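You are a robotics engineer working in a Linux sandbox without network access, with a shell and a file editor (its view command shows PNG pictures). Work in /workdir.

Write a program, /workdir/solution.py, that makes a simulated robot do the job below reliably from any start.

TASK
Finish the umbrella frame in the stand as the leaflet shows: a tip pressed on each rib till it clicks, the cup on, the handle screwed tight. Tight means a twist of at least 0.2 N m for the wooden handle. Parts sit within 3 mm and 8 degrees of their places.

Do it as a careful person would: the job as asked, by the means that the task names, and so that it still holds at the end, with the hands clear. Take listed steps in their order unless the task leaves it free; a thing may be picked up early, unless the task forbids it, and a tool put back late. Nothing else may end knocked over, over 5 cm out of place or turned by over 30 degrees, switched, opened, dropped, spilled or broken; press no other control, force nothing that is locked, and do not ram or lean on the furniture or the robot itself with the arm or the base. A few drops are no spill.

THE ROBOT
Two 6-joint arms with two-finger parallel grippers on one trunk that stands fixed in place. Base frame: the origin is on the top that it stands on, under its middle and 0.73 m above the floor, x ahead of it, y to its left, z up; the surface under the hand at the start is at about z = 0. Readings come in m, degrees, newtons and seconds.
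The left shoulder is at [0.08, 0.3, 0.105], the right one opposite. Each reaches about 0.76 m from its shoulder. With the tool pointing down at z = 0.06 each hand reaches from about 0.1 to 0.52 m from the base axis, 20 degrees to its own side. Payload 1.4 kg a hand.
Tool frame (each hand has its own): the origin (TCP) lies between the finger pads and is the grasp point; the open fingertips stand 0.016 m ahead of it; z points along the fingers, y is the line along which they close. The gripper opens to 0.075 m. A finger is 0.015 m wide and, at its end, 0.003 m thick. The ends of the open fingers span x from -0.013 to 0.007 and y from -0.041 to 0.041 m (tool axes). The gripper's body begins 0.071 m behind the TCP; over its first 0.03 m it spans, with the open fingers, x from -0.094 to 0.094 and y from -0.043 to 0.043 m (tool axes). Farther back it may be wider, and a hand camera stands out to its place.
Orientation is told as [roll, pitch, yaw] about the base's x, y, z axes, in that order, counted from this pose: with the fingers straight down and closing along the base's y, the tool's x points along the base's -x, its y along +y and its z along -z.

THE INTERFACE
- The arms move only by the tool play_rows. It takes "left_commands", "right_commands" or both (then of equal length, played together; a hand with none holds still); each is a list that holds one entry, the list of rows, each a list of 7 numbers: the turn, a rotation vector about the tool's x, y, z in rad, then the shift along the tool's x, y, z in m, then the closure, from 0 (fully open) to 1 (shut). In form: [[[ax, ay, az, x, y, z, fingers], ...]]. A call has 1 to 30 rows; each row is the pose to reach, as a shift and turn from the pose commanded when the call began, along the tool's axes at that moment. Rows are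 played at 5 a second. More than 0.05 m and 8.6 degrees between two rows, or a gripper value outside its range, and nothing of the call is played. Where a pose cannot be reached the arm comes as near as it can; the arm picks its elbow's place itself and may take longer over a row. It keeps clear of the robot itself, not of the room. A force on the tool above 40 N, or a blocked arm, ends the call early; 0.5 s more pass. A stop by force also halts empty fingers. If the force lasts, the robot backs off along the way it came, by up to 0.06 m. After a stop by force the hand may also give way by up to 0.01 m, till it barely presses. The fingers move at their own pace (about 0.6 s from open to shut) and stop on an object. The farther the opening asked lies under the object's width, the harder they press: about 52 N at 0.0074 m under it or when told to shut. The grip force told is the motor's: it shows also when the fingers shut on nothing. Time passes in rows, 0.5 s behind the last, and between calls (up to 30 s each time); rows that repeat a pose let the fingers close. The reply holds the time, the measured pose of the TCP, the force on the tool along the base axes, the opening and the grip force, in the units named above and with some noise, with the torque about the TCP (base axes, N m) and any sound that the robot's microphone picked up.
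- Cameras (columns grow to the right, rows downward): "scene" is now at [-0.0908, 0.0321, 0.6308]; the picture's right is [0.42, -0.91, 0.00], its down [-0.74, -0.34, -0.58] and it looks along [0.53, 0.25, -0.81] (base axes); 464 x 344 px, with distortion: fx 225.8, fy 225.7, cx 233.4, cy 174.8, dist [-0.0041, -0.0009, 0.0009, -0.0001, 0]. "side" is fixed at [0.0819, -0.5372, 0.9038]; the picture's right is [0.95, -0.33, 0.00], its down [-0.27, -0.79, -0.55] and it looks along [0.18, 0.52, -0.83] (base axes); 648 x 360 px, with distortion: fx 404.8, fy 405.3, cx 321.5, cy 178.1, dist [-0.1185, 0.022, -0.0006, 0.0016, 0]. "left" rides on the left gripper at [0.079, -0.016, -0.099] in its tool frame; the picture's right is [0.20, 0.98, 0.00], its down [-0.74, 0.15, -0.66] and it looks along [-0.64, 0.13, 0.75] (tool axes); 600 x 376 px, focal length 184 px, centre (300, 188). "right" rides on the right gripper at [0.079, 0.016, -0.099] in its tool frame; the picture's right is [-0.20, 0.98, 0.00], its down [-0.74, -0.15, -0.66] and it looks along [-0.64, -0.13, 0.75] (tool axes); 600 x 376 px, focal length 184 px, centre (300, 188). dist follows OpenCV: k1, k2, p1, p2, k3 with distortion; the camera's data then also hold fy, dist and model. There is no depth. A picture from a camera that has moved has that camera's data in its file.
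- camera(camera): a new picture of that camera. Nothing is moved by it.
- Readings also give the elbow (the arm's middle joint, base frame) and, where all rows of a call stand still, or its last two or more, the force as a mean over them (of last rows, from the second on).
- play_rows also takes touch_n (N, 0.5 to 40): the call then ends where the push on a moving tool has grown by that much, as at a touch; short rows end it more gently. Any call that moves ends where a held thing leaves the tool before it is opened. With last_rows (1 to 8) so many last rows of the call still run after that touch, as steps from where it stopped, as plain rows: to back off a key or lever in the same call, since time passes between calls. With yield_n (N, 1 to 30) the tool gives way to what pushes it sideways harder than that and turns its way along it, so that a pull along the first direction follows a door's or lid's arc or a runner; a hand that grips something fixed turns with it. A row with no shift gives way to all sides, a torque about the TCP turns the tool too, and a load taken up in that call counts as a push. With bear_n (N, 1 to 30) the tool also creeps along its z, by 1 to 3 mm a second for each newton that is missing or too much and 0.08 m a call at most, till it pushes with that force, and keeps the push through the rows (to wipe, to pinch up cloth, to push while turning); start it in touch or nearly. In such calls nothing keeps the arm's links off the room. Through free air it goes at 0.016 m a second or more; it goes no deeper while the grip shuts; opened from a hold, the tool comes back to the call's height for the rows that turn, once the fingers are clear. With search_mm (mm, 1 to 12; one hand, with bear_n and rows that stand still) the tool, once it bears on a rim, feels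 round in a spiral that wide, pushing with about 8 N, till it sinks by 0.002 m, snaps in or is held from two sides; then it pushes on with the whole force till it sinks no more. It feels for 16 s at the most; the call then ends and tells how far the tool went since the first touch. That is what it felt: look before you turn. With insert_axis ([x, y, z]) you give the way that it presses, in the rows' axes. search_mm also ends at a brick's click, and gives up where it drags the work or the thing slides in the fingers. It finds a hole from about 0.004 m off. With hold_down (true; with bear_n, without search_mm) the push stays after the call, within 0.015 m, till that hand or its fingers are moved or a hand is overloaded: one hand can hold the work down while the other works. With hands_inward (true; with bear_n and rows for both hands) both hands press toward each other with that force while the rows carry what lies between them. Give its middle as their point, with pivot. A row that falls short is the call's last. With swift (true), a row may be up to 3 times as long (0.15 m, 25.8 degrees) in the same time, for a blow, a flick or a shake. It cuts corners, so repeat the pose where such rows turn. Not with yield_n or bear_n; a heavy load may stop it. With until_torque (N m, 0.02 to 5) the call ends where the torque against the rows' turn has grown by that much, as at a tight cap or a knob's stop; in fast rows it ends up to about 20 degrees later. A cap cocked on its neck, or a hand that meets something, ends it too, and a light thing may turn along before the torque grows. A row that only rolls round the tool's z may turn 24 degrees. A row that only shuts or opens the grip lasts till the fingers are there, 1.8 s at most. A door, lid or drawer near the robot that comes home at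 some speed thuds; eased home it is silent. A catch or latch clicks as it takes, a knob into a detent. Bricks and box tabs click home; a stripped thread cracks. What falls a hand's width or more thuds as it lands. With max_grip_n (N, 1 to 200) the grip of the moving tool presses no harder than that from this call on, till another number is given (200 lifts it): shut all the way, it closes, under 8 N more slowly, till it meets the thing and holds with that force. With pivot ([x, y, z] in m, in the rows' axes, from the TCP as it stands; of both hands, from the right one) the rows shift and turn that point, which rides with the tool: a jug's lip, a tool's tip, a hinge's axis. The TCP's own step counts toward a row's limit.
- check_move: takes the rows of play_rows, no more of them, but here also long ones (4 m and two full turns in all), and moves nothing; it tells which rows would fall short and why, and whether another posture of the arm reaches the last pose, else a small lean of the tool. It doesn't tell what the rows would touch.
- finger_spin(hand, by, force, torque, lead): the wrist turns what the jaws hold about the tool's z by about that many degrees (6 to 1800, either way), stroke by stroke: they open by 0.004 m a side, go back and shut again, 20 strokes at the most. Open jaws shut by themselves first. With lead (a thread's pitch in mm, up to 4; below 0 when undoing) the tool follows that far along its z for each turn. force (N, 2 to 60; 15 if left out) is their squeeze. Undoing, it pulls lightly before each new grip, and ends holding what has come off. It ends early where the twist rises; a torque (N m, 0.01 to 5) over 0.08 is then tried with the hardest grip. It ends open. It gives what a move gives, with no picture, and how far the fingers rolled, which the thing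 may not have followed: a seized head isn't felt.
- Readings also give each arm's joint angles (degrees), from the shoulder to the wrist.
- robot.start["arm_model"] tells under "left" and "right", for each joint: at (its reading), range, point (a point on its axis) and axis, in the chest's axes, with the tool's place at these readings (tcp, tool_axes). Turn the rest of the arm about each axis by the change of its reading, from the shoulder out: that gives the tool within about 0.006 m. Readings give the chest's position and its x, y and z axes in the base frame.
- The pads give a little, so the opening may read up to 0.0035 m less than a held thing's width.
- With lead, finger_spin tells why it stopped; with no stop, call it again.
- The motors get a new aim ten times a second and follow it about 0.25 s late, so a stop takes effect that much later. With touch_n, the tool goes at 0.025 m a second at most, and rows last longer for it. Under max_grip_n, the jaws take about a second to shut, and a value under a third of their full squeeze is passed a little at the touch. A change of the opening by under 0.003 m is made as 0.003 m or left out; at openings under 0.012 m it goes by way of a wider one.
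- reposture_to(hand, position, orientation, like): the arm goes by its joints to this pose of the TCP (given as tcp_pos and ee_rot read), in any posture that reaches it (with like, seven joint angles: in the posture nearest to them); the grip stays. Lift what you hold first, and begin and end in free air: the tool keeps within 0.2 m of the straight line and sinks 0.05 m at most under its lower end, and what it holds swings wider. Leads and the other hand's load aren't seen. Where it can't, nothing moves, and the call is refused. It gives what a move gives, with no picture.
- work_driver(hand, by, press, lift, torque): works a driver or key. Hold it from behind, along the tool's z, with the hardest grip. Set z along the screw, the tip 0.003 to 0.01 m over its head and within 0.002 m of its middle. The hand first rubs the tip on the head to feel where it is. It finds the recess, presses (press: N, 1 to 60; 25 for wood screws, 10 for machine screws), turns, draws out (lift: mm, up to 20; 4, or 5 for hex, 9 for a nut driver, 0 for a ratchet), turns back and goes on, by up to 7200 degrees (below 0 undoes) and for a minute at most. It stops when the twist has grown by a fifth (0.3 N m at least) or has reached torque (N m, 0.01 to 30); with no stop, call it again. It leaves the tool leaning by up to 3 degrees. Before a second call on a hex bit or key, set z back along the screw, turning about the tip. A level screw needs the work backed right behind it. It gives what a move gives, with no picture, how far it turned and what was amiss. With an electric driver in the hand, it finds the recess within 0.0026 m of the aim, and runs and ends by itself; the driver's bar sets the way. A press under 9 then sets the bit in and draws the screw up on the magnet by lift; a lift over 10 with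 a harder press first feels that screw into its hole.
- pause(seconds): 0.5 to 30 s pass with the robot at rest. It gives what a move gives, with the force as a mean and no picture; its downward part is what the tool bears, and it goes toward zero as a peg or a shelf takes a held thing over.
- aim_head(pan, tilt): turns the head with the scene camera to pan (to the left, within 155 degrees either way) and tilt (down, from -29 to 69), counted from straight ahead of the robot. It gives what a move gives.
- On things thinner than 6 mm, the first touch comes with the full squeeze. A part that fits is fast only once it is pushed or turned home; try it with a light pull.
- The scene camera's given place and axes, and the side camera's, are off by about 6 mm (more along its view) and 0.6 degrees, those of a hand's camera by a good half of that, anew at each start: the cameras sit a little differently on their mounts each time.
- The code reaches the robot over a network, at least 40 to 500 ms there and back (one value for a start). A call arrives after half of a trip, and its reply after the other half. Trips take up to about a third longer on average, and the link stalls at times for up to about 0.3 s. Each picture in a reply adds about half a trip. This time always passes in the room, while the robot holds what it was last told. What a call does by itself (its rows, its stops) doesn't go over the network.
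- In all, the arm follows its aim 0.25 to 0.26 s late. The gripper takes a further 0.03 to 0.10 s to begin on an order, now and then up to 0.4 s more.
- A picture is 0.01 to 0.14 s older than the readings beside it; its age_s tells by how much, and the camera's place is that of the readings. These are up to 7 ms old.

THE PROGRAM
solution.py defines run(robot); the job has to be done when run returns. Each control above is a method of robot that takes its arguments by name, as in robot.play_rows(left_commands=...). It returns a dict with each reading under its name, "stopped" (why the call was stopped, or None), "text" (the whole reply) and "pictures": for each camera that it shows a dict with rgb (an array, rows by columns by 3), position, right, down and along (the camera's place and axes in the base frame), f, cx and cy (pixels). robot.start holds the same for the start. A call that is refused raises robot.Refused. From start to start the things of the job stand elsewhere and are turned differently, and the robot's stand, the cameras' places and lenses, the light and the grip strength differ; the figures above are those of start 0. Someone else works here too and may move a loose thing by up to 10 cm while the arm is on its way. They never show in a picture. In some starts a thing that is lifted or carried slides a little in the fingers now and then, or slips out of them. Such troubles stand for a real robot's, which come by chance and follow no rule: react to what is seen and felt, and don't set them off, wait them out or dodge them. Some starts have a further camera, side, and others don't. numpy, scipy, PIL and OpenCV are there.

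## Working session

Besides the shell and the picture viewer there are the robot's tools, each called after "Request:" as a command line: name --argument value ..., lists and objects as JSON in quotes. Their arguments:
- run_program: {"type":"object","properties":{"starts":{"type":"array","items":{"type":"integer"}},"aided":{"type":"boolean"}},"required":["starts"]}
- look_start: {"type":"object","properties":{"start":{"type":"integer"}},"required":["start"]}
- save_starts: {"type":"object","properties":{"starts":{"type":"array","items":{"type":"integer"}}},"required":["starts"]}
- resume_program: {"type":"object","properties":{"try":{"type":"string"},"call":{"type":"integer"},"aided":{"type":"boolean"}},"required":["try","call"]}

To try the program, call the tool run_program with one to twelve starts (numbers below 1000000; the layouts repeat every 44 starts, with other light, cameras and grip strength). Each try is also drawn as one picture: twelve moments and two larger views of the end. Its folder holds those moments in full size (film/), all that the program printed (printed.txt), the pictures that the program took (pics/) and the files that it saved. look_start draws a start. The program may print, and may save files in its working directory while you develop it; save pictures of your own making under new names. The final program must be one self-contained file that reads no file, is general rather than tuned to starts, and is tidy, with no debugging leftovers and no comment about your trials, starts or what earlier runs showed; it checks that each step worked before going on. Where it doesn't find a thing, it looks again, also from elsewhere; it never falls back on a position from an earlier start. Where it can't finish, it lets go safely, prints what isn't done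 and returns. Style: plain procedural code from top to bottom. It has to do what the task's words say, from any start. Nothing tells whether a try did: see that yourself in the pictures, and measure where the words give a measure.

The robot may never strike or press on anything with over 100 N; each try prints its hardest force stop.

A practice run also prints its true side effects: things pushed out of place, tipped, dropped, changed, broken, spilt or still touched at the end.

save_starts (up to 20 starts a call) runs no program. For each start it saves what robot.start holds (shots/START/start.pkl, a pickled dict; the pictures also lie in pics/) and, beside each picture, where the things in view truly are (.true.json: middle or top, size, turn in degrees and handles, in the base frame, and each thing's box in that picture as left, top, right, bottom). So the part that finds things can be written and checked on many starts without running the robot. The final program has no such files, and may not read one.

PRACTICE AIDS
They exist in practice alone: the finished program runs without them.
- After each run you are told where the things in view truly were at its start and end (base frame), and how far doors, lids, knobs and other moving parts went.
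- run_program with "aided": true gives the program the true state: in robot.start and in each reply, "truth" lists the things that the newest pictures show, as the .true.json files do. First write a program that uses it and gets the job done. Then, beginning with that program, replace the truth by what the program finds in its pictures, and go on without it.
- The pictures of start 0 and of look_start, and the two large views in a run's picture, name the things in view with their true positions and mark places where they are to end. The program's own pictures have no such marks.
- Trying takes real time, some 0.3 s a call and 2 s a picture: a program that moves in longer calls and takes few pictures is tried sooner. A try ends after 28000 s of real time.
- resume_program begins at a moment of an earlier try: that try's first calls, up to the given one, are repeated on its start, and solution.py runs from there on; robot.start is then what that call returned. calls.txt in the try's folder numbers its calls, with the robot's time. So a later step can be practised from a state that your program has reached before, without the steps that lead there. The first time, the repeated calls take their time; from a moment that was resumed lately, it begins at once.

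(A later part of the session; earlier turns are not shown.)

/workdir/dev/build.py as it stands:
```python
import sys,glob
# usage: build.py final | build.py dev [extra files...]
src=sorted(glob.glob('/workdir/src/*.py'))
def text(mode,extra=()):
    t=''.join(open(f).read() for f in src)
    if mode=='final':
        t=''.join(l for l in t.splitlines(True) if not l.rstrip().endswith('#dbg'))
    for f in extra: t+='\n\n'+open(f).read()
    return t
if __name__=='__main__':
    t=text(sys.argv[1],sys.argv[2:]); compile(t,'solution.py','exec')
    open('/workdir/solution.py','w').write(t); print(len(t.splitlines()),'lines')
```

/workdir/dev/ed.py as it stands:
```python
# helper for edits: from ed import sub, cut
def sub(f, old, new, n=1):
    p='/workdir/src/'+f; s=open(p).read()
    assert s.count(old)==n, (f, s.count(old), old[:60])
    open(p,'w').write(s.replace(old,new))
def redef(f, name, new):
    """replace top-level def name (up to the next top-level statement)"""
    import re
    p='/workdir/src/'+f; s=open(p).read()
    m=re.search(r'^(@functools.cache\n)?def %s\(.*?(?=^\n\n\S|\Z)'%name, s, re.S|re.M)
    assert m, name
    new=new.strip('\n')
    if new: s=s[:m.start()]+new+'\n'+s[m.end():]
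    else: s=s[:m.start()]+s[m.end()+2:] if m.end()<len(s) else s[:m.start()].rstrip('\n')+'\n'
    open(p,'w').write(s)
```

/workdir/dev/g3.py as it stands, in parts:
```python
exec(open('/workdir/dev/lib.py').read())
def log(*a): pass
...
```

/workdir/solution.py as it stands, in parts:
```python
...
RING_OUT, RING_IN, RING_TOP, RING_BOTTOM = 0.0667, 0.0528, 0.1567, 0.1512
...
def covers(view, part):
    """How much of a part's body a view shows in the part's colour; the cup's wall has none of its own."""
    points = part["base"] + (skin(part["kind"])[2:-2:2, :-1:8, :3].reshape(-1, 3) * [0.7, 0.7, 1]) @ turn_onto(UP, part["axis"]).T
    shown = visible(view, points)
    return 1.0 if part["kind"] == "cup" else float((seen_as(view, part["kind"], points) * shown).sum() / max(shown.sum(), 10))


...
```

```bash
cd /workdir; cat src/58_survey.py src/90_run.py src/45_look.py
```

```text
# ---------------------------------------------------------------- keeping track of things

def update_parts(views, low, high, close):
    """Puts what the views show within a rectangle of the table in place of what was known there; distant views only cast doubt."""
    def in_sight(part):
        within = (low < middle_of(part)[:2]).all() and (middle_of(part)[:2] < high).all()
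        return within and any(visible(view, part_balls(part)[:, :3] + UP * 0.005).mean() > 0.7 for view in views)

    for kind in COUNT if views else ():
        loose = COUNT[kind] - (len(WORLD["tipped"]) if kind == "tip" else kind in WORLD["on stud"])
        loose -= sum(arm["held"] is not None and arm["held"]["kind"] == kind for arm in ARM.values())
        found = [refine(views, poses) if close else poses[0] for poses in find_parts(views, kind, low, high, loose)] if loose else []
        found = [part for part in found if part["score"] > 0.45 * math.sqrt(sum(norm(middle_of(part) - spot) < 0.02 for spot in WORLD["refuted"]))]
        unseen = [part for part in WORLD["parts"] if part["kind"] == kind and all(norm(middle_of(part) - middle_of(new)) > 0.015 for new in found)]
        found += [dict(part, score=part["score"] * (0.5 if in_sight(part) else 1)) for part in unseen if not (close and in_sight(part))]
        WORLD["parts"] = [part for part in WORLD["parts"] if part["kind"] != kind] + sorted(found, key=lambda part: -part["score"])[:loose]


def survey(views, beyond=0.0):
    """Finds the boards and the loose parts on the table in front of the robot, the parts also this far beyond its sides."""
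    low, high = np.array([-0.05, -0.55]), np.array([WORLD["wall"], 0.6])
    WORLD["boards"] = find_boards(views, low, high, 0.003, [(size, np.radians(np.arange(-90, 90, 2)), None) for size in BOARD_SIZES])
    update_parts(views, low - (beyond / 3, beyond), high + (0, beyond), close=False)
    for b in WORLD["boards"]: log("board", mm(b["centre"]), round(b["yaw"] / DEG), round(b["score"], 2))  #dbg
    for p in WORLD["parts"]: log("  part", show(p))  #dbg


def overview(pan=0, tilt=55):
    """A picture from the head, placed by the stand."""
    take(LINK["robot"].aim_head(pan=pan, tilt=tilt))
    view = picture_from("scene")
    fitted, score = fit_to_stand(view, WORLD["stand"], (0.007, 0.011))
    return fitted if score > 0.15 else view


def tip_on_ring(views):
    """The tip that these views show lying on the stand's ring, or None."""
    spots = RING[:, :3] + WORLD["stand"] + UP * 0.008
    seed = spots[np.argmax(sum(visible(view, spots + UP * 0.003) * seen_as(view, "tip", spots) for view in views))]
    poses = [dict(kind="tip", axis=axis, base=seed - axis * SHAPES["tip"]["height"] / 2) for axis in LYING[:20]]
    part, scores = track(views, poses, level_grid((-0.01, -0.01), (0.0101, 0.0101), 0.001).reshape(-1, 3), (0.005, 0.0005, 0.02, 0.3))
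    log("   on ring", show(part), np.round(scores, 2), [round(covers(view, part), 2) for view in views])  #dbg
    return dict(part, score=0.7) if min(covers(view, part) for view in views) > 0.6 else None


def inspect_ring():
    """Renews what is known of the stand's ring by two looks from above; returns the tip that has fallen onto it, or None."""
    views = [fit_to_stand(view, WORLD["stand"], (0.005, 0.02))[0] for view in views_of(WORLD["stand"] + UP * RING_TOP, 2)]
    tip = tip_on_ring(views) if views else None
    WORLD["parts"] = [part for part in WORLD["parts"] if not on_ring(part)] + [tip] * bool(tip)
    return tip


def inspect(part, side):
    """Renews what is known around a part by two looks from above; returns the part as it is now, or None if it is gone."""
    spot = middle_of(part)
    views = views_of(spot, 2, side)
    if not views:
        part["score"] *= 0.5
        return part
    WORLD["parts"] = [other for other in WORLD["parts"] if other is not part]
    for i, board in enumerate(WORLD["boards"]):
        if (np.abs((spot - board["centre"]) @ rz(board["yaw"]))[:2] - np.array(board["size"]) / 2).max() < 0.04:
            tried = (board["size"], board["yaw"] + np.radians(np.arange(-5, 5.1, 1)), board)
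            WORLD["boards"][i] = find_boards(views, board["centre"][:2] - 0.14, board["centre"][:2] + 0.14, 0.0015, [tried])[0]
            log("   board moved", mm(WORLD["boards"][i]["centre"] - board["centre"]), round((WORLD["boards"][i]["yaw"] - board["yaw"]) / DEG))  #dbg
    update_parts(views, spot[:2] - 0.075, spot[:2] + 0.075, close=True)
    near = [other for other in WORLD["parts"] if other["kind"] == part["kind"] and norm(middle_of(other) - spot) < 0.03]
    if not near:
        WORLD["refuted"].append(spot)
        WORLD["lost"] = spot
    return min(near, key=lambda other: norm(middle_of(other) - spot), default=None)


def views_of(spot, count, favoured=None):
    """Pictures of a spot on the table from above and from directions well apart, by whichever hand gets a good look."""
    def cost(option):
        return option[0] + sum(0.5 * max(0.0, 0.65 - angle_between(option[3], spot - view["p"])) for view in views)

    room, options, views = obstacles(), [], []
    for side, turn, lean, height, short in itertools.product(SIGN, np.arange(-7, 9) * math.pi / 8, (-0.7, -0.4, -0.1, 0.2, 0.5, 0.8),
                                                             (0.07, 0.12, 0.17, 0.24), (-0.08, -0.03, 0.02, 0.08, 0.16, 0.24)):
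        yaw = yaw_of(spot - arm_base(side)) + turn
        q = joints_for(side, spot - short * heading(yaw) + UP * height, tool_axes(yaw, lean))
        if comfort(side, q, WIDEST, room) > 0.4 and clearance(side, q, WIDEST, room) > 0.016:
            view = view_from(side, q, PARKED)
            sight = spot - view["p"]
            if angle_between(sight, view["R"][:, 2]) < 42 * DEG:
                hidden = 1 - visible(view, spot + UP * 0.005 + 0.012 * np.array(LYING[:20:4])).mean()
                awkward = 0.05 * (side != favoured) + 0.015 * turn ** 2 + 0.03 * RANDOM.random()
                off_centre = 0.3 * max(0.0, angle_between(sight, view["R"][:, 2]) - 30 * DEG)
                options.append((norm(sight) ** 2 / max(-sight[2], 0.02) + 0.4 * hidden + off_centre + awkward, side, q, sight))
    for _ in range(count + 4):
        if options and len(views) < count:
            _, side, q, _ = min(options, key=cost)
            options = [option for option in options if option[1] != side or norm(option[2] - q) > 0.35]
            if norm((tool(OTHER[side])[0] - spot)[:2]) < 0.2:
                park(OTHER[side])
            if travel(side, q, WIDEST):
                views.append(look(side))
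    return views


def search(kind, near=None):
    """Looks for a part that isn't where it was: near a spot, from the head, on the ring, and last with the hands all over the table."""
    def found():
        return any(part["kind"] == kind and part["score"] > 0.2 for part in WORLD["parts"])

    log("SEARCH", kind, near)  #dbg
    views = [] if near is None else views_of(near * [1, 1, 0], 2)
    for side in SIGN:
        park(side)
    survey([overview()] + views, beyond=0.15)
    if kind == "tip" and not found():
        inspect_ring()
    spots = [WORLD["stand"] + (x, y, 0) for x, y in ((0, 0.09), (0, -0.09), (0.17, 0.12), (0.1, -0.2))]
    spots += [np.array([x, y, 0.0]) for x, y in ((0.13, 0.14), (0.13, -0.14), (0.2, 0.36), (0.2, -0.36), (0.45, 0.38), (0.42, -0.38))]
    for spot in spots:
        if not found():
            update_parts(views_of(spot, 1), spot[:2] - 0.2, spot[:2] + 0.2, close=False)
    if not found() and WORLD["refuted"]:
        WORLD["refuted"].clear()
        return search(kind)
    return found()


def get_ready():
    """Finds the stand, the room and the parts, and calibrates both arms; tells whether that worked."""
    for side in SIGN:
        raise_arm(side)
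    for pan, tilt in ((0, 55), (12, 50), (-12, 60), (0, 40)):
        take(LINK["robot"].aim_head(pan=pan, tilt=tilt))
        scene = picture_from("scene")
        WORLD["stand"], score = find_stand(scene)
        log("stand", mm(WORLD["stand"]), score, truth("frame stand", WORLD["stand"]))  #dbg
        if score > 0.15:
            break
    else:
        return False
    WORLD["wall"] = find_wall(scene) - 0.005
    WORLD["leaflet"] = find_leaflet([scene], WORLD["stand"] + (0.13, -0.05, 0), 0.12, 0.005)[0]
    views = []
    for side in SIGN:
        views += calibrate_arm(side)
        park(side)
    if min(len(arm["seen"]) for arm in ARM.values()) < 2:
        return False
    views = recentre(views)
    scene = overview()
    WORLD["wall"] = find_wall(scene) - 0.005
    WORLD["leaflet"] = find_leaflet([scene], WORLD["leaflet"][0], 0.03, 0.002)[0]
    survey([scene] + views)
    return True


# ---------------------------------------------------------------- the job

def fetch(kind):
    """Gets a part of this kind into a hand; returns that hand, or None."""
    misses = 0
    for attempt in range(30):
        if "lost" in WORLD or all(part["kind"] != kind for part in WORLD["parts"]):
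            if not search(kind, WORLD.pop("lost", None)):
                return None
        parts = [part for part in WORLD["parts"] if part["kind"] == kind]
        plan = (best_picks(parts) or [dict(part=parts[attempt % len(parts)], side=None, value=0.0)])[0]
        log("PLAN", show(plan["part"]), plan["side"], "value %.2f" % plan["value"])  #dbg
        part = inspect_ring() if on_ring(plan["part"]) else inspect(plan["part"], plan["side"])
        options = best_picks([part]) if part else []
        pushable = part and not on_ring(part) and not (kind == "tip" and is_standing(part))
        if pushable and (not options or misses > 2) and nudge(part):
            misses = 0
        elif options and (options[0]["value"] > 0.5 * plan["value"] or attempt % 3 == 2):
            pick = next(filter(reach_for, options), None)
            if pick and pick_up(pick):
                return pick["side"]
            misses += 1 if pick else 3
    return None


def mount(kind):
    """Fetches a part of this kind and fits it on the frame; tells whether that worked."""
    for attempt in range(6):
        side = fetch(kind)
        if side is None:
            return False
        for _ in range(2):
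            place = still_held(side) and not ARM[side]["picked"]["rough"] and hover(side)
            if place and watch(OTHER[side], place[0]) and fit(side, *place):
                log("=== MOUNTED", kind, place[0])  #dbg
                return True
        if still_held(side) and not set_down(side):
            return False
    return False


def let_go():
    """Lays down whatever is still in a hand and takes both arms out of the way."""
    for side in SIGN:
        if still_held(side):
            set_down(side)
    for side in (*SIGN, *SIGN):
        if "leaflet" in WORLD:
            park(side)


def assemble():
    """Does the leaflet's steps in their order, as far as they work."""
    steps = ["tip"] * COUNT["tip"] + ["cup", "handle"]
    WORLD["tight"] = get_ready() and all(map(mount, steps)) and screw_tight()


def left_undone():
    missing = ["%d of the tips" % (COUNT["tip"] - len(WORLD["tipped"]))] if len(WORLD["tipped"]) < COUNT["tip"] else []
    missing += ["pressing the tip on rib %d till it clicks" % rib for rib in WORLD["proud"]]
    missing += ["the " + kind for kind in ("cup", "handle") if kind not in WORLD["on stud"]]
    return missing + ([] if WORLD["tight"] else ["screwing the handle tight"])


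def run(robot):
    begin(robot)
    try:
        assemble()
    except robot.Refused as refusal:
        print("The robot refused a move:", refusal)
    except Exception:  #dbg
        import traceback; log(traceback.format_exc()); print("CRASH")  #dbg
    finally:
        let_go()
        print("Not done: %s." % "; ".join(left_undone()) if left_undone() else "The frame is finished.")
        dump()  #dbg


# ---------------------------------------------------------------- taking pictures

def picture_from(camera):
    """A new view, with the arms as they stood for it."""
    reply = LINK["robot"].camera(camera=camera)
    note("picture " + camera, reply)  #dbg
    view = dict(make_view(reply["pictures"][camera]), camera=camera)
    view["arms"] = np.vstack([arm_balls(side, joints_now(side), 0.0)[FINGER_BALLS:] for side in SIGN])
    view["hands"] = {side: (*tool(side), LINK["reply"][side + "_grip_width"]) for side in SIGN}
    view["n"] = len(DBG["log"]) - 1; DBG["log"][-1].update(arms=view["arms"], hands=view["hands"])  #dbg
    return view


def find_mount(side):
    """Measures where a hand's camera sits, against its own fingers."""
    view, (p, R) = picture_from(side), read_pose(side)
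    nominal = dict(view, p=R.T @ (view["p"] - p), R=R.T @ view["R"])
    fitted, score = fit_to_fingers(nominal, side)
    log("mount", side, mm(fitted["p"]), round(score, 2))  #dbg
    if ARM[side]["mount"] is None or score > ARM[side]["mount"][2]:
        ARM[side].update(mount=(fitted["p"], fitted["R"], score), lens={key: view[key] for key in ("f", "c", "dist", "size")})
    return score > 0.42


def place_view(view, side, q):
    p, R = true_pose(side, q)
    view.update(p=p + R @ ARM[side]["mount"][0], R=R @ ARM[side]["mount"][1], side=side, q=q, tool=(p, R))
    DBG["log"][view["n"]].update(view=(view["p"], view["R"]), tool=(p, R), q=q)  #dbg
    return view


def look(side):
    """A picture from a hand, placed by the arm's joints."""
    return place_view(picture_from(side), side, joints_now(side))


def view_from(side, q, other_q):
    """The view, without its picture, that a hand's camera would have with both arms at these joint values."""
    joints, widths = {side: q, OTHER[side]: other_q}, {side: WIDEST, OTHER[side]: LINK["reply"][OTHER[side] + "_grip_width"]}
    p, R = true_pose(side, q)
    return dict(ARM[side]["lens"], p=p + R @ ARM[side]["mount"][0], R=R @ ARM[side]["mount"][1],
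                arms=np.vstack([arm_balls(each, joints[each], 0.0)[FINGER_BALLS:] for each in SIGN]),
                hands={each: (*true_pose(each, joints[each]), widths[each]) for each in SIGN})


def look_at_stand(side):
    """A picture from a hand, placed by the stand in it; None where the stand isn't made out."""
    view, known = look(side), len(ARM[side]["seen"])
    fitted, score = fit_to_stand(view, WORLD["stand"], (0.012, 0.06) if known == 0 else (0.005, 0.025) if known < 4 else (0.003, 0.012))
    R = fitted["R"] @ ARM[side]["mount"][1].T
    fitted["tool"] = (fitted["p"] - R @ ARM[side]["mount"][0], R)
    log("locate", side, round(score, 2), mm(fitted["tool"][0] - view["tool"][0]), np.round(np.degrees(rotvec(fitted["R"] @ view["R"].T)), 1))  #dbg
    DBG["log"][view["n"]].update(view=(fitted["p"], fitted["R"]), tool=fitted["tool"], score=score)  #dbg
    return fitted if score > 0.22 else None


def follow_stand(views):
    """Moves the stand's model where the hands' views show that it has slid or turned; tells whether it had."""
    turns = np.radians(np.arange(-25, 25.1, 0.5))
    scores, places = np.zeros(len(turns)), []
    for view in views:
        p, R = true_pose(view["side"], view["q"])
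        back, eye, directions = rotvec(R @ view["tool"][1].T)[2], view["p"] - WORLD["stand"], edge_directions(view)
        circled = [dict(view, p=rz(back - turn) @ eye, R=rz(back - turn) @ view["R"]) for turn in turns]
        edges = [normals(each, stand_sites(each["p"])) for each in circled]
        scores += [(sample(directions, uv) * doubled(n))[inside(view, uv)].sum() / len(uv) for uv, n in edges]
        places.append(p - rz(back) @ (view["tool"][0] - WORLD["stand"]))
    scores = cv2.GaussianBlur(scores[None], (0, 0), 3.5)[0]
    if scores.max() - np.median(scores) < 0.04:
        return False
    turn, shift = turns[scores.argmax()], (np.mean(places, 0) - WORLD["stand"]) * [1, 1, 0]
    DBG["follow"] = (turn / DEG, shift, scores)  #dbg
    if max(abs(turn) / (3.8 * DEG), norm(shift) / 0.008) * len(views) < 1:
        return False
    log("   STAND", round(turn / DEG, 1), mm(shift))  #dbg
    WORLD.update(stand=WORLD["stand"] + shift, turn=WORLD["turn"] + turn)
    return True


def look_from_both(side):
    """Pictures from a hand and from the other, placed by the stand wherever that now is."""
    for _ in range(3):
        views = look_at_stand(side), look_at_stand(OTHER[side])
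        if not follow_stand([view for view in views if view]):
            break
    return views
```

```bash
cd /workdir; grep -n "floor=" src/*.py; sed -n 165,210p src/20_shapes.py; sed -n 1,110p src/60_plan.py
```

```text
src/20_shapes.py:176:def obstacles(skip=None, floor=True, arm=None):
src/60_plan.py:58:    around, room, found = obstacles(part, floor=False), obstacles(part), []
src/65_pick.py:42:def come_down(side, p, R, back, floor=None):
    return np.vstack(balls)


def board_pegs(board):
    if board["size"] == BOARD_SIZES[0]:
        spots = [(x, y, 0.018, 0.002) for x in (-0.075, -0.025, 0.025, 0.075) for y in (-0.03, 0.03)]
    else:
        spots = [(0.04, 0.0, 0.019, 0.006)]
    return np.array([(*(board["centre"] + rz(board["yaw"]) @ s[:3]), s[3]) for s in spots])


def obstacles(skip=None, floor=True, arm=None):
    """What there is to keep clear of, as solids and balls: all but skip, with or without what parts lie on, and an arm."""
    stand = WORLD["stand"]
    solids = [cone(stand, 0.008, 0.37, RING_TOP), leaflet_solid(), solid([heading(math.pi)], [heading(0) * WORLD["wall"]])]
    posts = [(*(spot + UP * z), 0.004) for spot in post_spots() for z in np.arange(0.02, 0.15, 0.011)]
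    balls = [posts + np.r_[stand, 0], frame_balls(skip), *map(board_pegs, WORLD["boards"])]
    balls += [part_balls(part) for part in WORLD["parts"] if part is not skip]
    if floor:
        balls.append(RING + np.r_[stand, 0])
        solids += [solid([UP], [0 * UP]), cone(stand, FOOT_R, 0.0, FOOT_H)]
        solids += [block(b["centre"], b["yaw"], *b["size"], b["top"]) for b in WORLD["boards"] + PLATES]
    if arm:
        whole = arm_balls(arm, joints_now(arm), ARM[arm]["opening"], ARM[arm]["held"])
        balls.append(np.vstack([whole[:FINGER_BALLS:4], whole[FINGER_BALLS:]]) + [0, 0, 0, 0.012])
    return np.array(solids), np.vstack(balls)


def apart(balls, others):
    return float((cdist(balls[:, :3], others[:, :3]) - others[:, 3] - balls[:, 3:]).min())


def gap(balls, room):
    """How far these balls are from the nearest obstacle."""
    solids, others = room
    to_planes = (balls[:, :3] @ solids[..., :3].reshape(-1, 3).T - solids[..., 3].ravel()).reshape(len(balls), len(solids), -1)
    return min(float((to_planes.max(2) - balls[:, 3:]).min()), apart(balls, others))


def clearance(side, q, opening, room, held=None, fingers=True):
    """How far an arm is from the room; the robot keeps its hands well off its own body, so that distance counts for less."""
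    balls = arm_balls(side, q, opening, held)
    own = min(apart(balls[FINGER_BALLS:HAND_BALLS + 8], BODY), apart(balls[:FINGER_BALLS], BODY[:-6]),
              apart(balls[:HAND_BALLS], balls[HAND_BALLS + 8:HAND_BALLS + 14]) + 0.013)
    return min(gap(np.delete(balls, [HAND_BALLS + 12, HAND_BALLS + 13], 0)[0 if fingers else FINGER_BALLS:], room), own / 2.5,
               apart(balls[:FINGER_BALLS], BODY[-6:]))


# ---------------------------------------------------------------- choosing grasps and poses

PAD_POINT, JAW = np.array([-0.001, 0.0, 0.006]), np.array([0.0, 1.0, 0.0])
APPROACH, HOVER = 0.04, 0.016
# Turn of the jaws from square across a part, and the share of its grip's height at which they take it.
# The usual hold comes first; the last ones take it by its ends or by its shank, which serves only to lay it elsewhere.
HOLDS = [(skew, 1.0) for skew in (0, -13, 13, -27, 27, -40, 40, -54, 54, 66, 78, 90, 102, 114)] + [(skew, 0.3) for skew in (0, -27, 27)]
# Shift of the part on the pads, spare opening, clearance of the fingers and merit: from a roomy grasp to a tight one.
GRASPS = ((0.0, 0.02, 0.004, 1.0), (0.0, 0.012, 0.003, 0.8), (0.0, 0.008, 0.0015, 0.5), (0.003, 0.006, 0.0008, 0.25),
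          (0.0, 0.0045, 0.0002, 0.12), (0.0045, 0.006, -0.0005, 0.05))


def comfort(side, q, opening, room, held=None, fingers=True):
    """How far a pose is from obstacles and from the joints' ends: 1 at best, under 0 where it can't be taken."""
    free = (slack(q) - 3 * DEG) / (15 * DEG)
    return free if free < 0 else min(1.0, free, (clearance(side, q, opening, room, held, fingers) - 0.003) / 0.012)


def is_standing(part):
    return part["axis"][2] > 0.75


def grasp_axes(part, skew):
    """Tool axes for taking a part, each with how much it is to be preferred; skew turns the jaws from square across it."""
    axis = part["axis"]
    if abs(axis[2]) > 0.75:
        tilt = turn_onto(UP, axis * np.sign(axis[2]))
        return [(tilt @ rz(yaw * DEG) @ rx(skew * DEG) @ tool_axes(0, lean * DEG), 1 - abs(lean - 28) / 150)
                for yaw in range(0, 360, 15) for lean in (-30, -15, 0, 18, 28, 40) if abs(skew) < 20]
    tilt = turn_onto(heading(yaw_of(axis)), axis) if abs(skew) > 60 else np.eye(3)
    return [(tilt @ rz(yaw_of(axis) + flip + skew * DEG) @ rx(roll * DEG) @ tool_axes(0, lean * DEG), 1 - abs(lean + 5) / 150 - abs(roll) / 50)
            for flip in (0, math.pi) for lean in range(-35, 46, 10) for roll in ((0, -12, 12, -24, 24) if abs(skew) < 20 else (0,))]


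def grasp_with(part, share, R, room):
    """The pose with these axes that has the part between the pads and the fingers clear of what is under and around it."""
    by_ends = abs(part["axis"] @ R[:, 1]) > 0.9
    for pad, spare, margin, merit in GRASPS:
        p = (middle_of(part) if by_ends else point_of(part, share * SHAPES[part["kind"]]["grip"][0])) - R @ (PAD_POINT + [pad, 0, 0])
        x, y, z, r = part_balls(in_tool(part, p, R)).T
        between = (x - r < 0.007) & (x + r > -0.015) & (z - r < 0.016)
        low, high = (y - r)[between].min(), (y + r)[between].max()
        p, opening = p + R[:, 1] * (low + high) / 2, min(high - low + spare, WIDEST)
        balls = np.vstack([fingers_at(p, R, opening), fingers_at(p, R, high - low - 0.002)])
        under = RING_TOP + 0.002 if on_ring(part) else support_under(balls[:, :3], balls[:, 3] + margin)
        rise = (under + balls[:, 3] - balls[:, 2]).max()
        x, _, z = PAD_POINT + [pad, 0, 0] - R[2] * max(rise, 0)
        balls[:, 2] += max(rise, 0)
        if z < 0.0135 and z - 0.0175 < x < 0.0045 and min(gap(balls, room), apart(balls, BODY)) > margin:
            return dict(p=p + UP * max(rise, 0), R=R, opening=opening, touches=rise > -0.001 and not on_ring(part), merit=merit)
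    return None


def picks(part, holds=HOLDS[:1]):
    """The ways in which the arms can pick a part up."""
    around, room, found = obstacles(part, floor=False), obstacles(part), []
    for skew, share, R, liking in [(*hold, *axes) for hold in holds for axes in grasp_axes(part, hold[0])]:
        sides = [side for side in SIGN if slack(joints_for(side, grip_point(part), R)) > 0 and (share == 1 or not is_standing(part))]
        grasp = sides and grasp_with(part, share, R, around)
        for side in sides if grasp else ():
            low = comfort(side, joints_for(side, grasp["p"], R), grasp["opening"], room, fingers=False)
            for back in (UP, unit(UP * 0.3 - R[:, 2])) if low > 0 else ():
                high = comfort(side, joints_for(side, grasp["p"] + back * APPROACH, R), grasp["opening"], room)
                if high > 0 and gap(fingers_at(grasp["p"] + back * 0.015, R, grasp["opening"]), around) > 0:
                    failures = sum(old["side"] == side and norm(old["p"] - grasp["p"]) < 0.015 and norm(rotvec(old["R"].T @ R)) < 17 * DEG
                                   for old in WORLD["failed"])
                    merit = liking * (1 - abs(math.sin(2 * skew * DEG)) * 0.6) * (0.1 + min(low, high, grasp["merit"])) * 0.3 ** failures
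                    found.append(dict(grasp, part=part, side=side, back=back, skew=skew, rough=share < 1 or abs(skew) > 45, merit=merit))
                    break
    return found


def lean_of(held):
    """How far the tool leans when it holds this part upright."""
    return math.atan2(-held["axis"][0], -held["axis"][2])


def usual_hold(kind, lean):
    """A part in the tool's frame, held so that it is upright when the tool leans by this much."""
    axis = tool_axes(0, lean)[2]
    return dict(kind=kind, axis=axis, base=PAD_POINT + [0, 0, 0.003] - axis * SHAPES[kind]["grip"][0])


def over(held, target, yaw, height):
    """The tool pose that holds a part upright on a target's axis, its lower end at this height."""
    R = tool_axes(yaw, lean_of(held))
    R = turn_onto(R @ held["axis"], UP) @ R
    return top_of(target) * [1, 1, 0] + UP * height - R @ held["base"], R


def installs(side, held, target):
    """The headings under which an arm can put what it holds onto a target, with their merits, the best first."""
    shape, room, found = SHAPES[held["kind"]], obstacles(target), []
    for yaw in np.radians(np.arange(0, 360, 12)):
        low, high = (joints_for(side, *over(held, target, yaw, z)) for z in (shape["seat"], top_of(target)[2] + APPROACH))
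        if min(slack(low), slack(high)) > 0:
            merit = min(comfort(side, q, shape["grip"][1] + 0.012, room) for q in (low, high))
            if merit > 0 and held["kind"] == "tip":
                pressed = bearing(side, low, grip_point(held), -26 * UP)
                merit = min(merit, 0.5 + slack(pressed) / (20 * DEG), 0.5 + apart(arm_balls(side, pressed, 0.0)[:HAND_BALLS + 8], BODY) / 0.04)
            if merit > 0:
                found.append((merit + 0.2 * min(slack(low), 0.6) - 0.1 * abs(low[4] - math.pi / 2) * min(merit, 1), yaw))
    return sorted(found, reverse=True)


def install_merit(side, held, target):
    """The best merit of installing a part that is held about like this."""
    step = round(lean_of(held) / (10 * DEG))
```

```bash
cd /workdir; python3 - <<'E'
import sys; sys.path.insert(0,'/workdir/dev')
from ed import sub
sub('58_survey.py','''    """The tip that these views show lying on the stand's ring, or None."""''','''    """The tip that at least two of these views show lying on the stand's ring, or None."""''')
sub('58_survey.py',"if min(covers(view, part) for view in views) > 0.6 else None","if sum(covers(view, part) > 0.6 for view in views) > 1 else None")
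sub('58_survey.py',"ring by two looks from above","ring by three looks from above")
sub('58_survey.py',"UP * RING_TOP, 2)]","UP * RING_TOP, 3)]")
E
python3 dev/build.py final; wc solution.py; grep -n "dbg\|DBG\|log(\|truth\|open(" solution.py; awk 'length>150' solution.py | wc -l; sed -n 1,480p solution.py
```

```text
2257 lines
  2257  15636 114726 solution.py
1132:        logs = np.log(view["rgb"] + 6)
1137:        logs = logs - WORLD["table"].get(view["camera"], np.log(np.float32([135, 149, 130])))
0
"""Finishes the umbrella frame: eight tips pressed on the ribs, the cup on the stud, the handle screwed tight.

The stand serves as the measuring frame: each arm is calibrated on pictures of it, and while one hand
brings a part the other hand's camera watches from the side. Lengths are in metres, angles in radians.
"""
import functools
import itertools
import math
import re

import cv2
import numpy as np
from scipy.optimize import least_squares
from scipy.sparse.csgraph import dijkstra
from scipy.spatial.distance import cdist
from scipy.spatial.transform import Rotation

LINK = {}   # the robot and its last readings
ARM = {}    # for each side: commanded pose, opening, calibration, camera mount, what it holds
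WORLD = {}  # the stand, wall, leaflet, boards and loose parts, as last seen

UP = np.array([0.0, 0.0, 1.0])
SIGN = {"left": 1.0, "right": -1.0}
OTHER = {"left": "right", "right": "left"}
DEG = math.pi / 180
RANDOM = np.random.default_rng(0)


# ---------------------------------------------------------------- rotations and kinematics

DOWN_POSE = np.diag([-1.0, 1.0, -1.0])
BASE_X, BASE_Y, SHOULDER_OUT, SHOULDER_Z = 0.06, 0.3, 0.02, 0.105
UPPER, FORE, FORE_BEND, WRIST = 0.264, 0.2522, 13.76 * DEG, 0.0739
TCP_FROM_WRIST = np.array([0.044, 0.0, 0.1663])
LIMITS = np.radians([[-148, 173], [-88, 118], [2, 175], [-88, 88], [2, 178], [-118, 118]])
STIFFNESS = np.array([80.0, 80, 80, 10, 10, 10])
BACKLASH = np.radians([0.2, 0.06, 0.06, 0.06, 0.05, 0.05])
CAL_SIGMA = np.r_[np.radians([1, 1, 1.5, 2.5, 2.5, 3]), 0.02, 0.02, 0.005, [0.001] * 3]


def rot(v):
    return cv2.Rodrigues(np.asarray(v, float))[0]


def rotvec(R):
    return Rotation.from_matrix(R).as_rotvec()


def rx(a):
    c, s = math.cos(a), math.sin(a)
    return np.array([[1, 0, 0], [0, c, -s], [0, s, c]])


def ry(a):
    c, s = math.cos(a), math.sin(a)
    return np.array([[c, 0, s], [0, 1, 0], [-s, 0, c]])


def rz(a):
    c, s = math.cos(a), math.sin(a)
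    return np.array([[c, -s, 0], [s, c, 0], [0, 0, 1]])


def norm(v):
    return float(np.linalg.norm(v))


def unit(v):
    return np.asarray(v, float) / (norm(v) + 1e-12)


def heading(yaw):
    return np.array([math.cos(yaw), math.sin(yaw), 0.0])


def yaw_of(v):
    return math.atan2(v[1], v[0])


def angle_between(a, b):
    return math.atan2(norm(np.cross(a, b)), float(a @ b))


def turn_onto(a, b):
    """The least rotation that takes direction a to direction b."""
    return rot(unit(np.cross(a, b)) * angle_between(a, b))


def tool_axes(yaw, lean):
    """Tool axes with level jaws and the fingers leaning from straight down toward the heading yaw."""
    return rz(yaw) @ ry(-lean) @ DOWN_POSE


def arm_base(side):
    return np.array([BASE_X, SIGN[side] * BASE_Y, 0.0])


def chain(side, q):
    """Shoulder, elbow, wrist, the crossing of the last two axes, the fifth axis, the TCP and the tool's axes."""
    s = SIGN[side]
    R = rz(-s * q[0])
    shoulder = arm_base(side) + UP * SHOULDER_Z + R[:, 0] * SHOULDER_OUT
    elbow = shoulder + (R @ ry(q[1]))[:, 2] * UPPER
    wrist = elbow + (R @ ry(q[1] + q[2] - FORE_BEND))[:, 2] * FORE
    R = R @ ry(q[1] + q[2] + q[3])
    cross = wrist + R[:, 2] * WRIST
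    axes = R @ rx(-s * (q[4] - math.pi / 2)) @ rz(-s * q[5])
    return shoulder, elbow, wrist, cross, R[:, 0], cross + axes @ TCP_FROM_WRIST, axes


def fk(side, q):
    return chain(side, q)[5:]


def ik(side, p, R):
    s = SIGN[side]
    w = p - R @ TCP_FROM_WRIST - arm_base(side) - UP * SHOULDER_Z
    M = rz(-yaw_of(w)) @ R
    pitch = math.atan2(M[0, 2], M[2, 2]) % (2 * math.pi)
    u = math.hypot(w[0], w[1]) - SHOULDER_OUT - WRIST * math.sin(pitch)
    v = w[2] - WRIST * math.cos(pitch)
    c = (u * u + v * v - UPPER ** 2 - FORE ** 2) / (2 * UPPER * FORE)
    if abs(c) > 1:
        return None
    bend = math.acos(c)
    q2 = math.atan2(u, v) - math.atan2(FORE * math.sin(bend), UPPER + FORE * c)
    q3 = bend + FORE_BEND
    q5 = math.pi / 2 + s * math.asin(max(-1.0, min(1.0, M[1, 2])))
    return np.array([-s * yaw_of(w), q2, q3, pitch - q2 - q3, q5, -s * math.atan2(M[1, 0], M[1, 1])])


def slack(q):
    """How far the joints are from their ends, from a stretched elbow and from the wrist's dead point."""
    if q is None:
        return -1.0
    return float(min((q - LIMITS[:, 0]).min(), (LIMITS[:, 1] - q).min(), q[2] - 30 * DEG, 72 * DEG - abs(q[4] - math.pi / 2)))


def bearing(side, q, point, force):
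    """The command under which the soft joints, standing at q, push with this force at a point of the tool."""
    places = [p + R @ point for p, R in (true_pose(side, q + d) for d in np.eye(7, 6, -1) * 1e-6)]
    return q + (places[1:] - places[0]) @ force / 1e-6 / STIFFNESS


def friction_lag(side, q, ways):
    """How far the command has to lead joints that turn these ways; that grows with the weight that they bear."""
    shoulder, _, wrist, cross, _, tcp, _ = chain(side, q)
    arm_out, hand_out = norm((wrist - shoulder)[:2]), norm(((cross + tcp) / 2 - wrist)[:2])
    lag = np.radians([0.65, 0.25 + (4.1 - 1.1 * ways[1]) * arm_out, 1.05, 0.85 + 3.5 * hand_out, 0.88, 0.9])
    return ways * (lag + np.where(ways > 0, *ARM[side]["drag"]))


def true_pose(side, q, cal=None):
    """Where the tool truly is at these joint readings: with joint, base and tool offsets."""
    cal = ARM[side]["cal"] if cal is None else cal
    p, R = fk(side, q + cal[:6])
    return p + cal[6:9] + R @ cal[9:], R


def joints_for(side, p, R):
    cal = ARM[side]["cal"]
    q = ik(side, p - cal[6:9] - R @ cal[9:], R)
    return None if q is None else q - cal[:6]


def read_pose(side):
    reply = LINK["reply"]
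    turn = Rotation.from_euler("xyz", reply[side + "_ee_rot"], degrees=True).as_matrix()
    return np.array(reply[side + "_tcp_pos"], float), turn @ DOWN_POSE


def commanded(side):
    return ik(side, *ARM[side]["command"])


def joints_now(side):
    q = ik(side, *read_pose(side))
    return q - BACKLASH * np.tanh((commanded(side) - q) / 0.004)


def tool(side):
    return true_pose(side, joints_now(side))


def start_error(side, cal):
    return true_pose(side, ARM[side]["first"], cal)[0] - fk(side, ARM[side]["first"])[0]


def calibrate(side):
    """Fits the arm's offsets to the tool poses that its camera has measured; the readings are right at the start pose."""
    def misfit(cal):
        rows = []
        for q, p, R in ARM[side]["seen"][-14:]:
            pm, Rm = true_pose(side, q, cal)
            rows.append(np.r_[(pm - p) / 0.001, rotvec(Rm @ R.T) / 0.006])
        return np.r_[np.ravel(rows), cal / CAL_SIGMA, start_error(side, cal) / WORLD["doubt"]]
    ARM[side]["cal"] = least_squares(misfit, ARM[side]["cal"], loss="soft_l1", f_scale=1.5, x_scale=CAL_SIGMA, max_nfev=15).x


# ---------------------------------------------------------------- the things' shapes

# The stand, about the middle of its foot.
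FOOT_R, FOOT_H = 0.072, 0.014
RING_OUT, RING_IN, RING_TOP, RING_BOTTOM = 0.0667, 0.0528, 0.1567, 0.1512
RIB_CIRCLE, RIB_R, RIB_TOP = 0.06, 0.0013, 0.185
POST_CIRCLE, POST_R = 0.063, 0.0028
SHAFT_R, STUD_TOP = 0.0037, 0.21

# The parts are turned bodies. Heights count along the axis from the end that goes onto the frame.
# profile: (height, radius) in mm; rims: height, radius and the way the end faces; fill: balls (height, radius) that fill it;
# grip: height and width where the fingers take it; mouth: where its hole begins.
# On the frame, a part that is lower than caught has its rib or the stud in the hole, and at seat it is home.
SHAPES = {
    "tip": dict(profile=[(0, 4.3), (11.8, 4.3), (16.2, 3.3), (17.2, 4.06), (18.6, 5.07), (20.2, 5.61), (22.2, 5.61), (23.8, 5.07),
                         (25.2, 4.06), (26.3, 2.55), (26.9, 0.9)],
                rims=[], fill=[(0.003, 0.0046), (0.008, 0.0046), (0.013, 0.0046), (0.0212, 0.0058)],
                height=0.027, grip=(0.0212, 0.0114), mouth=0.0, caught=0.1838, seat=0.173),
    "cup": dict(profile=[(0, 19), (15, 19), (16, 18.5)],
                rims=[(0.016, 0.0187, 1), (0.016, 0.0039, 1)], fill=[(0.008, 0.02)],
                height=0.016, grip=(0.009, 0.038), mouth=0.015, caught=0.182, seat=0.1785),
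    "handle": dict(profile=[(0, 13.2), (20, 13.2), (28, 13.7), (36, 14.8), (44, 15.7), (50, 15.9), (55.5, 15.3), (62, 10.9)],
                   rims=[(0.0, 0.0132, -1), (0.0, 0.0044, -1), (0.062, 0.0109, 1)],
                   fill=[(0.01, 0.0138), (0.018, 0.0138), (0.027, 0.014), (0.037, 0.0152), (0.047, 0.016)],
                   height=0.062, grip=(0.046, 0.0315), mouth=0.0, caught=0.203, seat=0.1945),
}
BOARD_SIZES, BOARD_TOP = ((0.2, 0.12), (0.15, 0.08)), 0.012
LEAFLET_WIDTH, LEAFLET_DEPTH, LEAFLET_HEIGHT, LEAFLET_LEAN = 0.42, 0.2, 0.268, 26 * DEG


def finger_balls():
    """Balls (x, y beyond the pad, z, radius) that fill a finger, in tool axes."""
    balls = []
    for z, thick in ((0.0145, 0.003), (0.009, 0.0036), (0.002, 0.0046), (-0.006, 0.006), (-0.015, 0.008),
                     (-0.026, 0.013), (-0.04, 0.02), (-0.055, 0.024)):
        front, back = 0.0065 - thick / 2, -0.002 - (0.0145 - z) * 1.02 + 0.6 * (thick - 0.003) * (z > -0.05)
        balls += [(x, thick / 2, z, thick / 2) for x in np.linspace(front, back, 2 + int((front - back) / 0.013))]
    return np.array(balls)


FINGER = finger_balls()
PALM = np.array([(x, y, -0.074, 0.017) for x in (-0.081, -0.044, -0.007) for y in (-0.035, 0, 0.035)]
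                + [(-0.044, 0, z, 0.036) for z in (-0.105, -0.135, -0.17)]
                + [(x, 0.016 * x / 0.08, -0.113 + 0.07 * x, 0.009) for x in (0.0, 0.016, 0.032, 0.048, 0.064)]
                + [(0.087, y, -0.106, 0.018) for y in (0.008, 0.024)])
FINGER_BALLS, HAND_BALLS = 2 * len(FINGER), 2 * len(FINGER) + len(PALM)
BODY = np.array([(-0.005 - 0.2 * z, 0, z, 0.05) for z in np.arange(0.08, 0.66, 0.035)] + [(0, 0, 0.0, 0.056)]
                + [(BASE_X, s * BASE_Y, SHOULDER_Z, 0.035) for s in (-1, 1)]
                + [(BASE_X, s * BASE_Y, z, 0.037) for s in (-1, 1) for z in (0.008, 0.03, 0.052)])
PLATES = [dict(centre=arm_base(side), yaw=0.0, size=(0.072, 0.2), top=0.003) for side in SIGN]
RING = np.array([(*(RIB_CIRCLE * heading(a) + UP * 0.154), 0.008) for a in np.arange(40) * math.pi / 20])


def rib_spot(k):
    return RIB_CIRCLE * heading(WORLD["turn"] + k * math.pi / 4)


def post_spots():
    return [POST_CIRCLE * heading(WORLD["turn"] + (k + 0.25) * math.pi / 2) for k in range(4)]


def top_of(target):
    """The upper end of the stud, or of the rib with this number."""
    return WORLD["stand"] + (UP * STUD_TOP if target == "stud" else rib_spot(target) + UP * RIB_TOP)


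def seated(kind, target):
    return dict(kind=kind, base=top_of(target) * [1, 1, 0] + UP * SHAPES[kind]["seat"], axis=UP)


def in_tool(part, p, R):
    return dict(kind=part["kind"], base=(part["base"] - p) @ R, axis=part["axis"] @ R)


def in_world(held, p, R):
    return dict(kind=held["kind"], base=p + R @ held["base"], axis=R @ held["axis"])


def part_balls(part):
    fill = np.array(SHAPES[part["kind"]]["fill"])
    return np.c_[part["base"] + fill[:, :1] * part["axis"], fill[:, 1]]


def point_of(part, height):
    return part["base"] + height * part["axis"]


def middle_of(part):
    return point_of(part, SHAPES[part["kind"]]["height"] / 2)


def grip_point(part):
    return point_of(part, SHAPES[part["kind"]]["grip"][0])


def on_ring(part):
    return middle_of(part)[2] > RING_BOTTOM


def fingers_at(p, R, opening):
    finger = FINGER + [0, opening / 2, 0, 0]
    both = np.vstack([finger, finger * [1, -1, 1, 1]])
    return np.c_[p + both[:, :3] @ R.T, both[:, 3]]


def arm_balls(side, q, opening, held=None):
    """Balls (x, y, z, radius) that fill an arm: the fingers, the hand, the links, and last what it holds."""
    cal = ARM[side]["cal"]
    shoulder, elbow, wrist, cross, fifth, tcp, R = chain(side, q + cal[:6])
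    tcp = tcp + cal[6:9] + R @ cal[9:]
    knuckle = elbow - 0.06 * (rz(-SIGN[side] * q[0]) @ ry(q[1] + q[2]))[:, 0]
    t = np.linspace(0, 1, 6)[:, None]
    links = np.vstack([cross - 0.062 * fifth, (wrist + cross) / 2, wrist + t * (knuckle - wrist), elbow + t * (shoulder - elbow)])
    balls = [fingers_at(tcp, R, opening), np.c_[tcp + PALM[:, :3] * [1, -SIGN[side], 1] @ R.T, PALM[:, 3]],
             np.c_[links + cal[6:9], np.full(len(links), 0.048)]]
    return np.vstack(balls + ([part_balls(in_world(held, tcp, R))] if held else []))


def solid(normals, points):
    """A convex solid as 14 planes (outward normal, offset)."""
    planes = [np.r_[n, n @ p] for n, p in zip(normals, points)]
    return np.array(planes + planes[:1] * (14 - len(planes)))


def block(centre, yaw, length, width, top):
    a, b = heading(yaw), heading(yaw + math.pi / 2)
    return solid([a, -a, b, -b, UP], [centre + a * length / 2, centre - a * length / 2, centre + b * width / 2, centre - b * width / 2, UP * top])


def cone(centre, radius, flare, top):
    sides = [heading(k * 2 * math.pi / 13) for k in range(13)]
    return solid([unit(n - flare * UP) for n in sides] + [UP], [centre + radius * n for n in sides] + [UP * top])


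def leaflet_axes(yaw):
    """The directions of the leaflet's lower edge and of its sides, if it leans toward this heading."""
    return heading(yaw - math.pi / 2), heading(yaw) * math.sin(LEAFLET_LEAN) + UP * math.cos(LEAFLET_LEAN)


def leaflet_solid():
    corner, yaw = WORLD["leaflet"]
    back, (along, rising) = heading(yaw), leaflet_axes(yaw)
    return solid([np.cross(along, rising), back, -along, along, UP],
                 [corner, corner + back * LEAFLET_DEPTH, corner, corner + along * LEAFLET_WIDTH, UP * LEAFLET_HEIGHT])


def support_under(points, margin=0.0):
    """The height of the table, a board, an arm's plate or the stand's foot under points or within a margin of them."""
    height = FOOT_H * (np.linalg.norm((points - WORLD["stand"])[..., :2], axis=-1) < FOOT_R + margin)
    for board in WORLD["boards"] + PLATES:
        local = (points - board["centre"]) @ rz(board["yaw"])
        height = np.maximum(height, board["top"] * ((np.abs(local[..., :2]) - np.array(board["size"]) / 2).max(-1) < margin))
    return height


def frame_balls(skip=None):
    """The ribs, the stud and what is already on them; skip names a rib's number or "stud"."""
    balls = [np.array([(*(top_of(k) - UP * d), 0.002) for d in (0.002, 0.008, 0.014, 0.02)]) for k in range(8) if k != skip]
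    balls += [part_balls(seated("tip", k)) for k in WORLD["tipped"] if k != skip]
    if skip != "stud":
        balls.append([(*(WORLD["stand"] + UP * z), r) for z, r in ((0.166, 0.008), (0.183, 0.009), (0.196, 0.005), (0.206, 0.005))])
        balls += [part_balls(seated(kind, "stud")) for kind in WORLD["on stud"]]
    return np.vstack(balls)


def board_pegs(board):
    if board["size"] == BOARD_SIZES[0]:
        spots = [(x, y, 0.018, 0.002) for x in (-0.075, -0.025, 0.025, 0.075) for y in (-0.03, 0.03)]
    else:
        spots = [(0.04, 0.0, 0.019, 0.006)]
    return np.array([(*(board["centre"] + rz(board["yaw"]) @ s[:3]), s[3]) for s in spots])


def obstacles(skip=None, floor=True, arm=None):
    """What there is to keep clear of, as solids and balls: all but skip, with or without what parts lie on, and an arm."""
    stand = WORLD["stand"]
    solids = [cone(stand, 0.008, 0.37, RING_TOP), leaflet_solid(), solid([heading(math.pi)], [heading(0) * WORLD["wall"]])]
    posts = [(*(spot + UP * z), 0.004) for spot in post_spots() for z in np.arange(0.02, 0.15, 0.011)]
    balls = [posts + np.r_[stand, 0], frame_balls(skip), *map(board_pegs, WORLD["boards"])]
    balls += [part_balls(part) for part in WORLD["parts"] if part is not skip]
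    if floor:
        balls.append(RING + np.r_[stand, 0])
        solids += [solid([UP], [0 * UP]), cone(stand, FOOT_R, 0.0, FOOT_H)]
        solids += [block(b["centre"], b["yaw"], *b["size"], b["top"]) for b in WORLD["boards"] + PLATES]
    if arm:
        whole = arm_balls(arm, joints_now(arm), ARM[arm]["opening"], ARM[arm]["held"])
        balls.append(np.vstack([whole[:FINGER_BALLS:4], whole[FINGER_BALLS:]]) + [0, 0, 0, 0.012])
    return np.array(solids), np.vstack(balls)


def apart(balls, others):
    return float((cdist(balls[:, :3], others[:, :3]) - others[:, 3] - balls[:, 3:]).min())


def gap(balls, room):
    """How far these balls are from the nearest obstacle."""
    solids, others = room
    to_planes = (balls[:, :3] @ solids[..., :3].reshape(-1, 3).T - solids[..., 3].ravel()).reshape(len(balls), len(solids), -1)
    return min(float((to_planes.max(2) - balls[:, 3:]).min()), apart(balls, others))


def clearance(side, q, opening, room, held=None, fingers=True):
    """How far an arm is from the room; the robot keeps its hands well off its own body, so that distance counts for less."""
    balls = arm_balls(side, q, opening, held)
    own = min(apart(balls[FINGER_BALLS:HAND_BALLS + 8], BODY), apart(balls[:FINGER_BALLS], BODY[:-6]),
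              apart(balls[:HAND_BALLS], balls[HAND_BALLS + 8:HAND_BALLS + 14]) + 0.013)
    return min(gap(np.delete(balls, [HAND_BALLS + 12, HAND_BALLS + 13], 0)[0 if fingers else FINGER_BALLS:], room), own / 2.5,
               apart(balls[:FINGER_BALLS], BODY[-6:]))


# ---------------------------------------------------------------- moving

WIDEST = 0.075
# Margins and numbers of random poses with which a way is sought, one after the other.
EFFORTS = ((0.022, 40), (0.022, 120), (0.015, 120), (0.011, 120))
PARKED, TURNED_AWAY = np.radians([[-55, -38, 85, 60, 90, 0], [-100, -12, 75, 85, 90, 0]])


def rows_to(side, poses):
    """The rows for these poses; their turns go on smoothly past half a turn."""
    (p0, R0), rows, last = ARM[side]["command"], [], np.zeros(3)
    closure = min(1.0, max(0.0, 1 - ARM[side]["opening"] / WIDEST))
    for p, R in poses:
        turn = rotvec(R0.T @ R)
        last = min(turn, turn - 2 * math.pi * unit(turn), key=lambda v: norm(v - last))
        rows.append([*map(float, last), *map(float, R0.T @ (p - p0)), closure])
    return {side + "_commands": [rows]}


def take(reply):
    LINK["reply"] = reply
    LINK["heard"] += str(reply.get("heard", "")) + " "


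def anchor(side, pose=None):
    """After a stop the commanded pose is known only roughly; this commands it, or another pose, anew in absolute terms."""
    if not ARM[side]["adrift"]:
        return
    p, R = pose or ARM[side]["command"]
    turn = Rotation.from_matrix(R @ DOWN_POSE.T).as_euler("xyz", degrees=True)
    like = np.insert(np.degrees(ik(side, p, R)), 2, 0.0)
    try:
        reply = LINK["robot"].reposture_to(hand=side, position=[*map(float, p)], orientation=[*map(float, turn)], like=[*map(float, like)])
    except LINK["robot"].Refused:
        return
    ARM[side].update(command=(p, R), adrift=False)
    take(reply)


def play(side, poses, **options):
    """Plays the poses as rows; tells whether they all were played."""
    for i in range(0, len(poses), 30):
        batch = poses[i:i + 30]
        reply = LINK["robot"].play_rows(**rows_to(side, batch), **options)
        ARM[side]["command"] = batch[-1]
        take(reply)
        short = re.search(r"out of reach.*?row (\d+)", reply["text"])
        if reply["stopped"]:
            for each in SIGN:
                ARM[each].update(command=read_pose(each), adrift=True)
            return False
        if short:
            ARM[side].update(command=batch[int(short[1]) - 1], adrift=True)
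            anchor(side, read_pose(side))
            return False
    return True


def reachable(side, poses, ahead=()):
    """Asks the robot whether it would play these poses and those ahead of them, with the fingers as wide as they now are;
    None if the last is out of reach by any way."""
    poses = [*poses[::-math.ceil(len(poses) / (30 - len(ahead)))][::-1], *ahead]
    try:
        reply = LINK["robot"].check_move(**rows_to(side, poses))
    except LINK["robot"].Refused:
        return False
    return None if "no clear posture" in reply["text"] else "fall short" not in reply["text"]


def joint_line(side, qa, qb, step=0.04, turn=8 * DEG):
    """Poses along a straight line in the joints, no farther apart than step and turn."""
```

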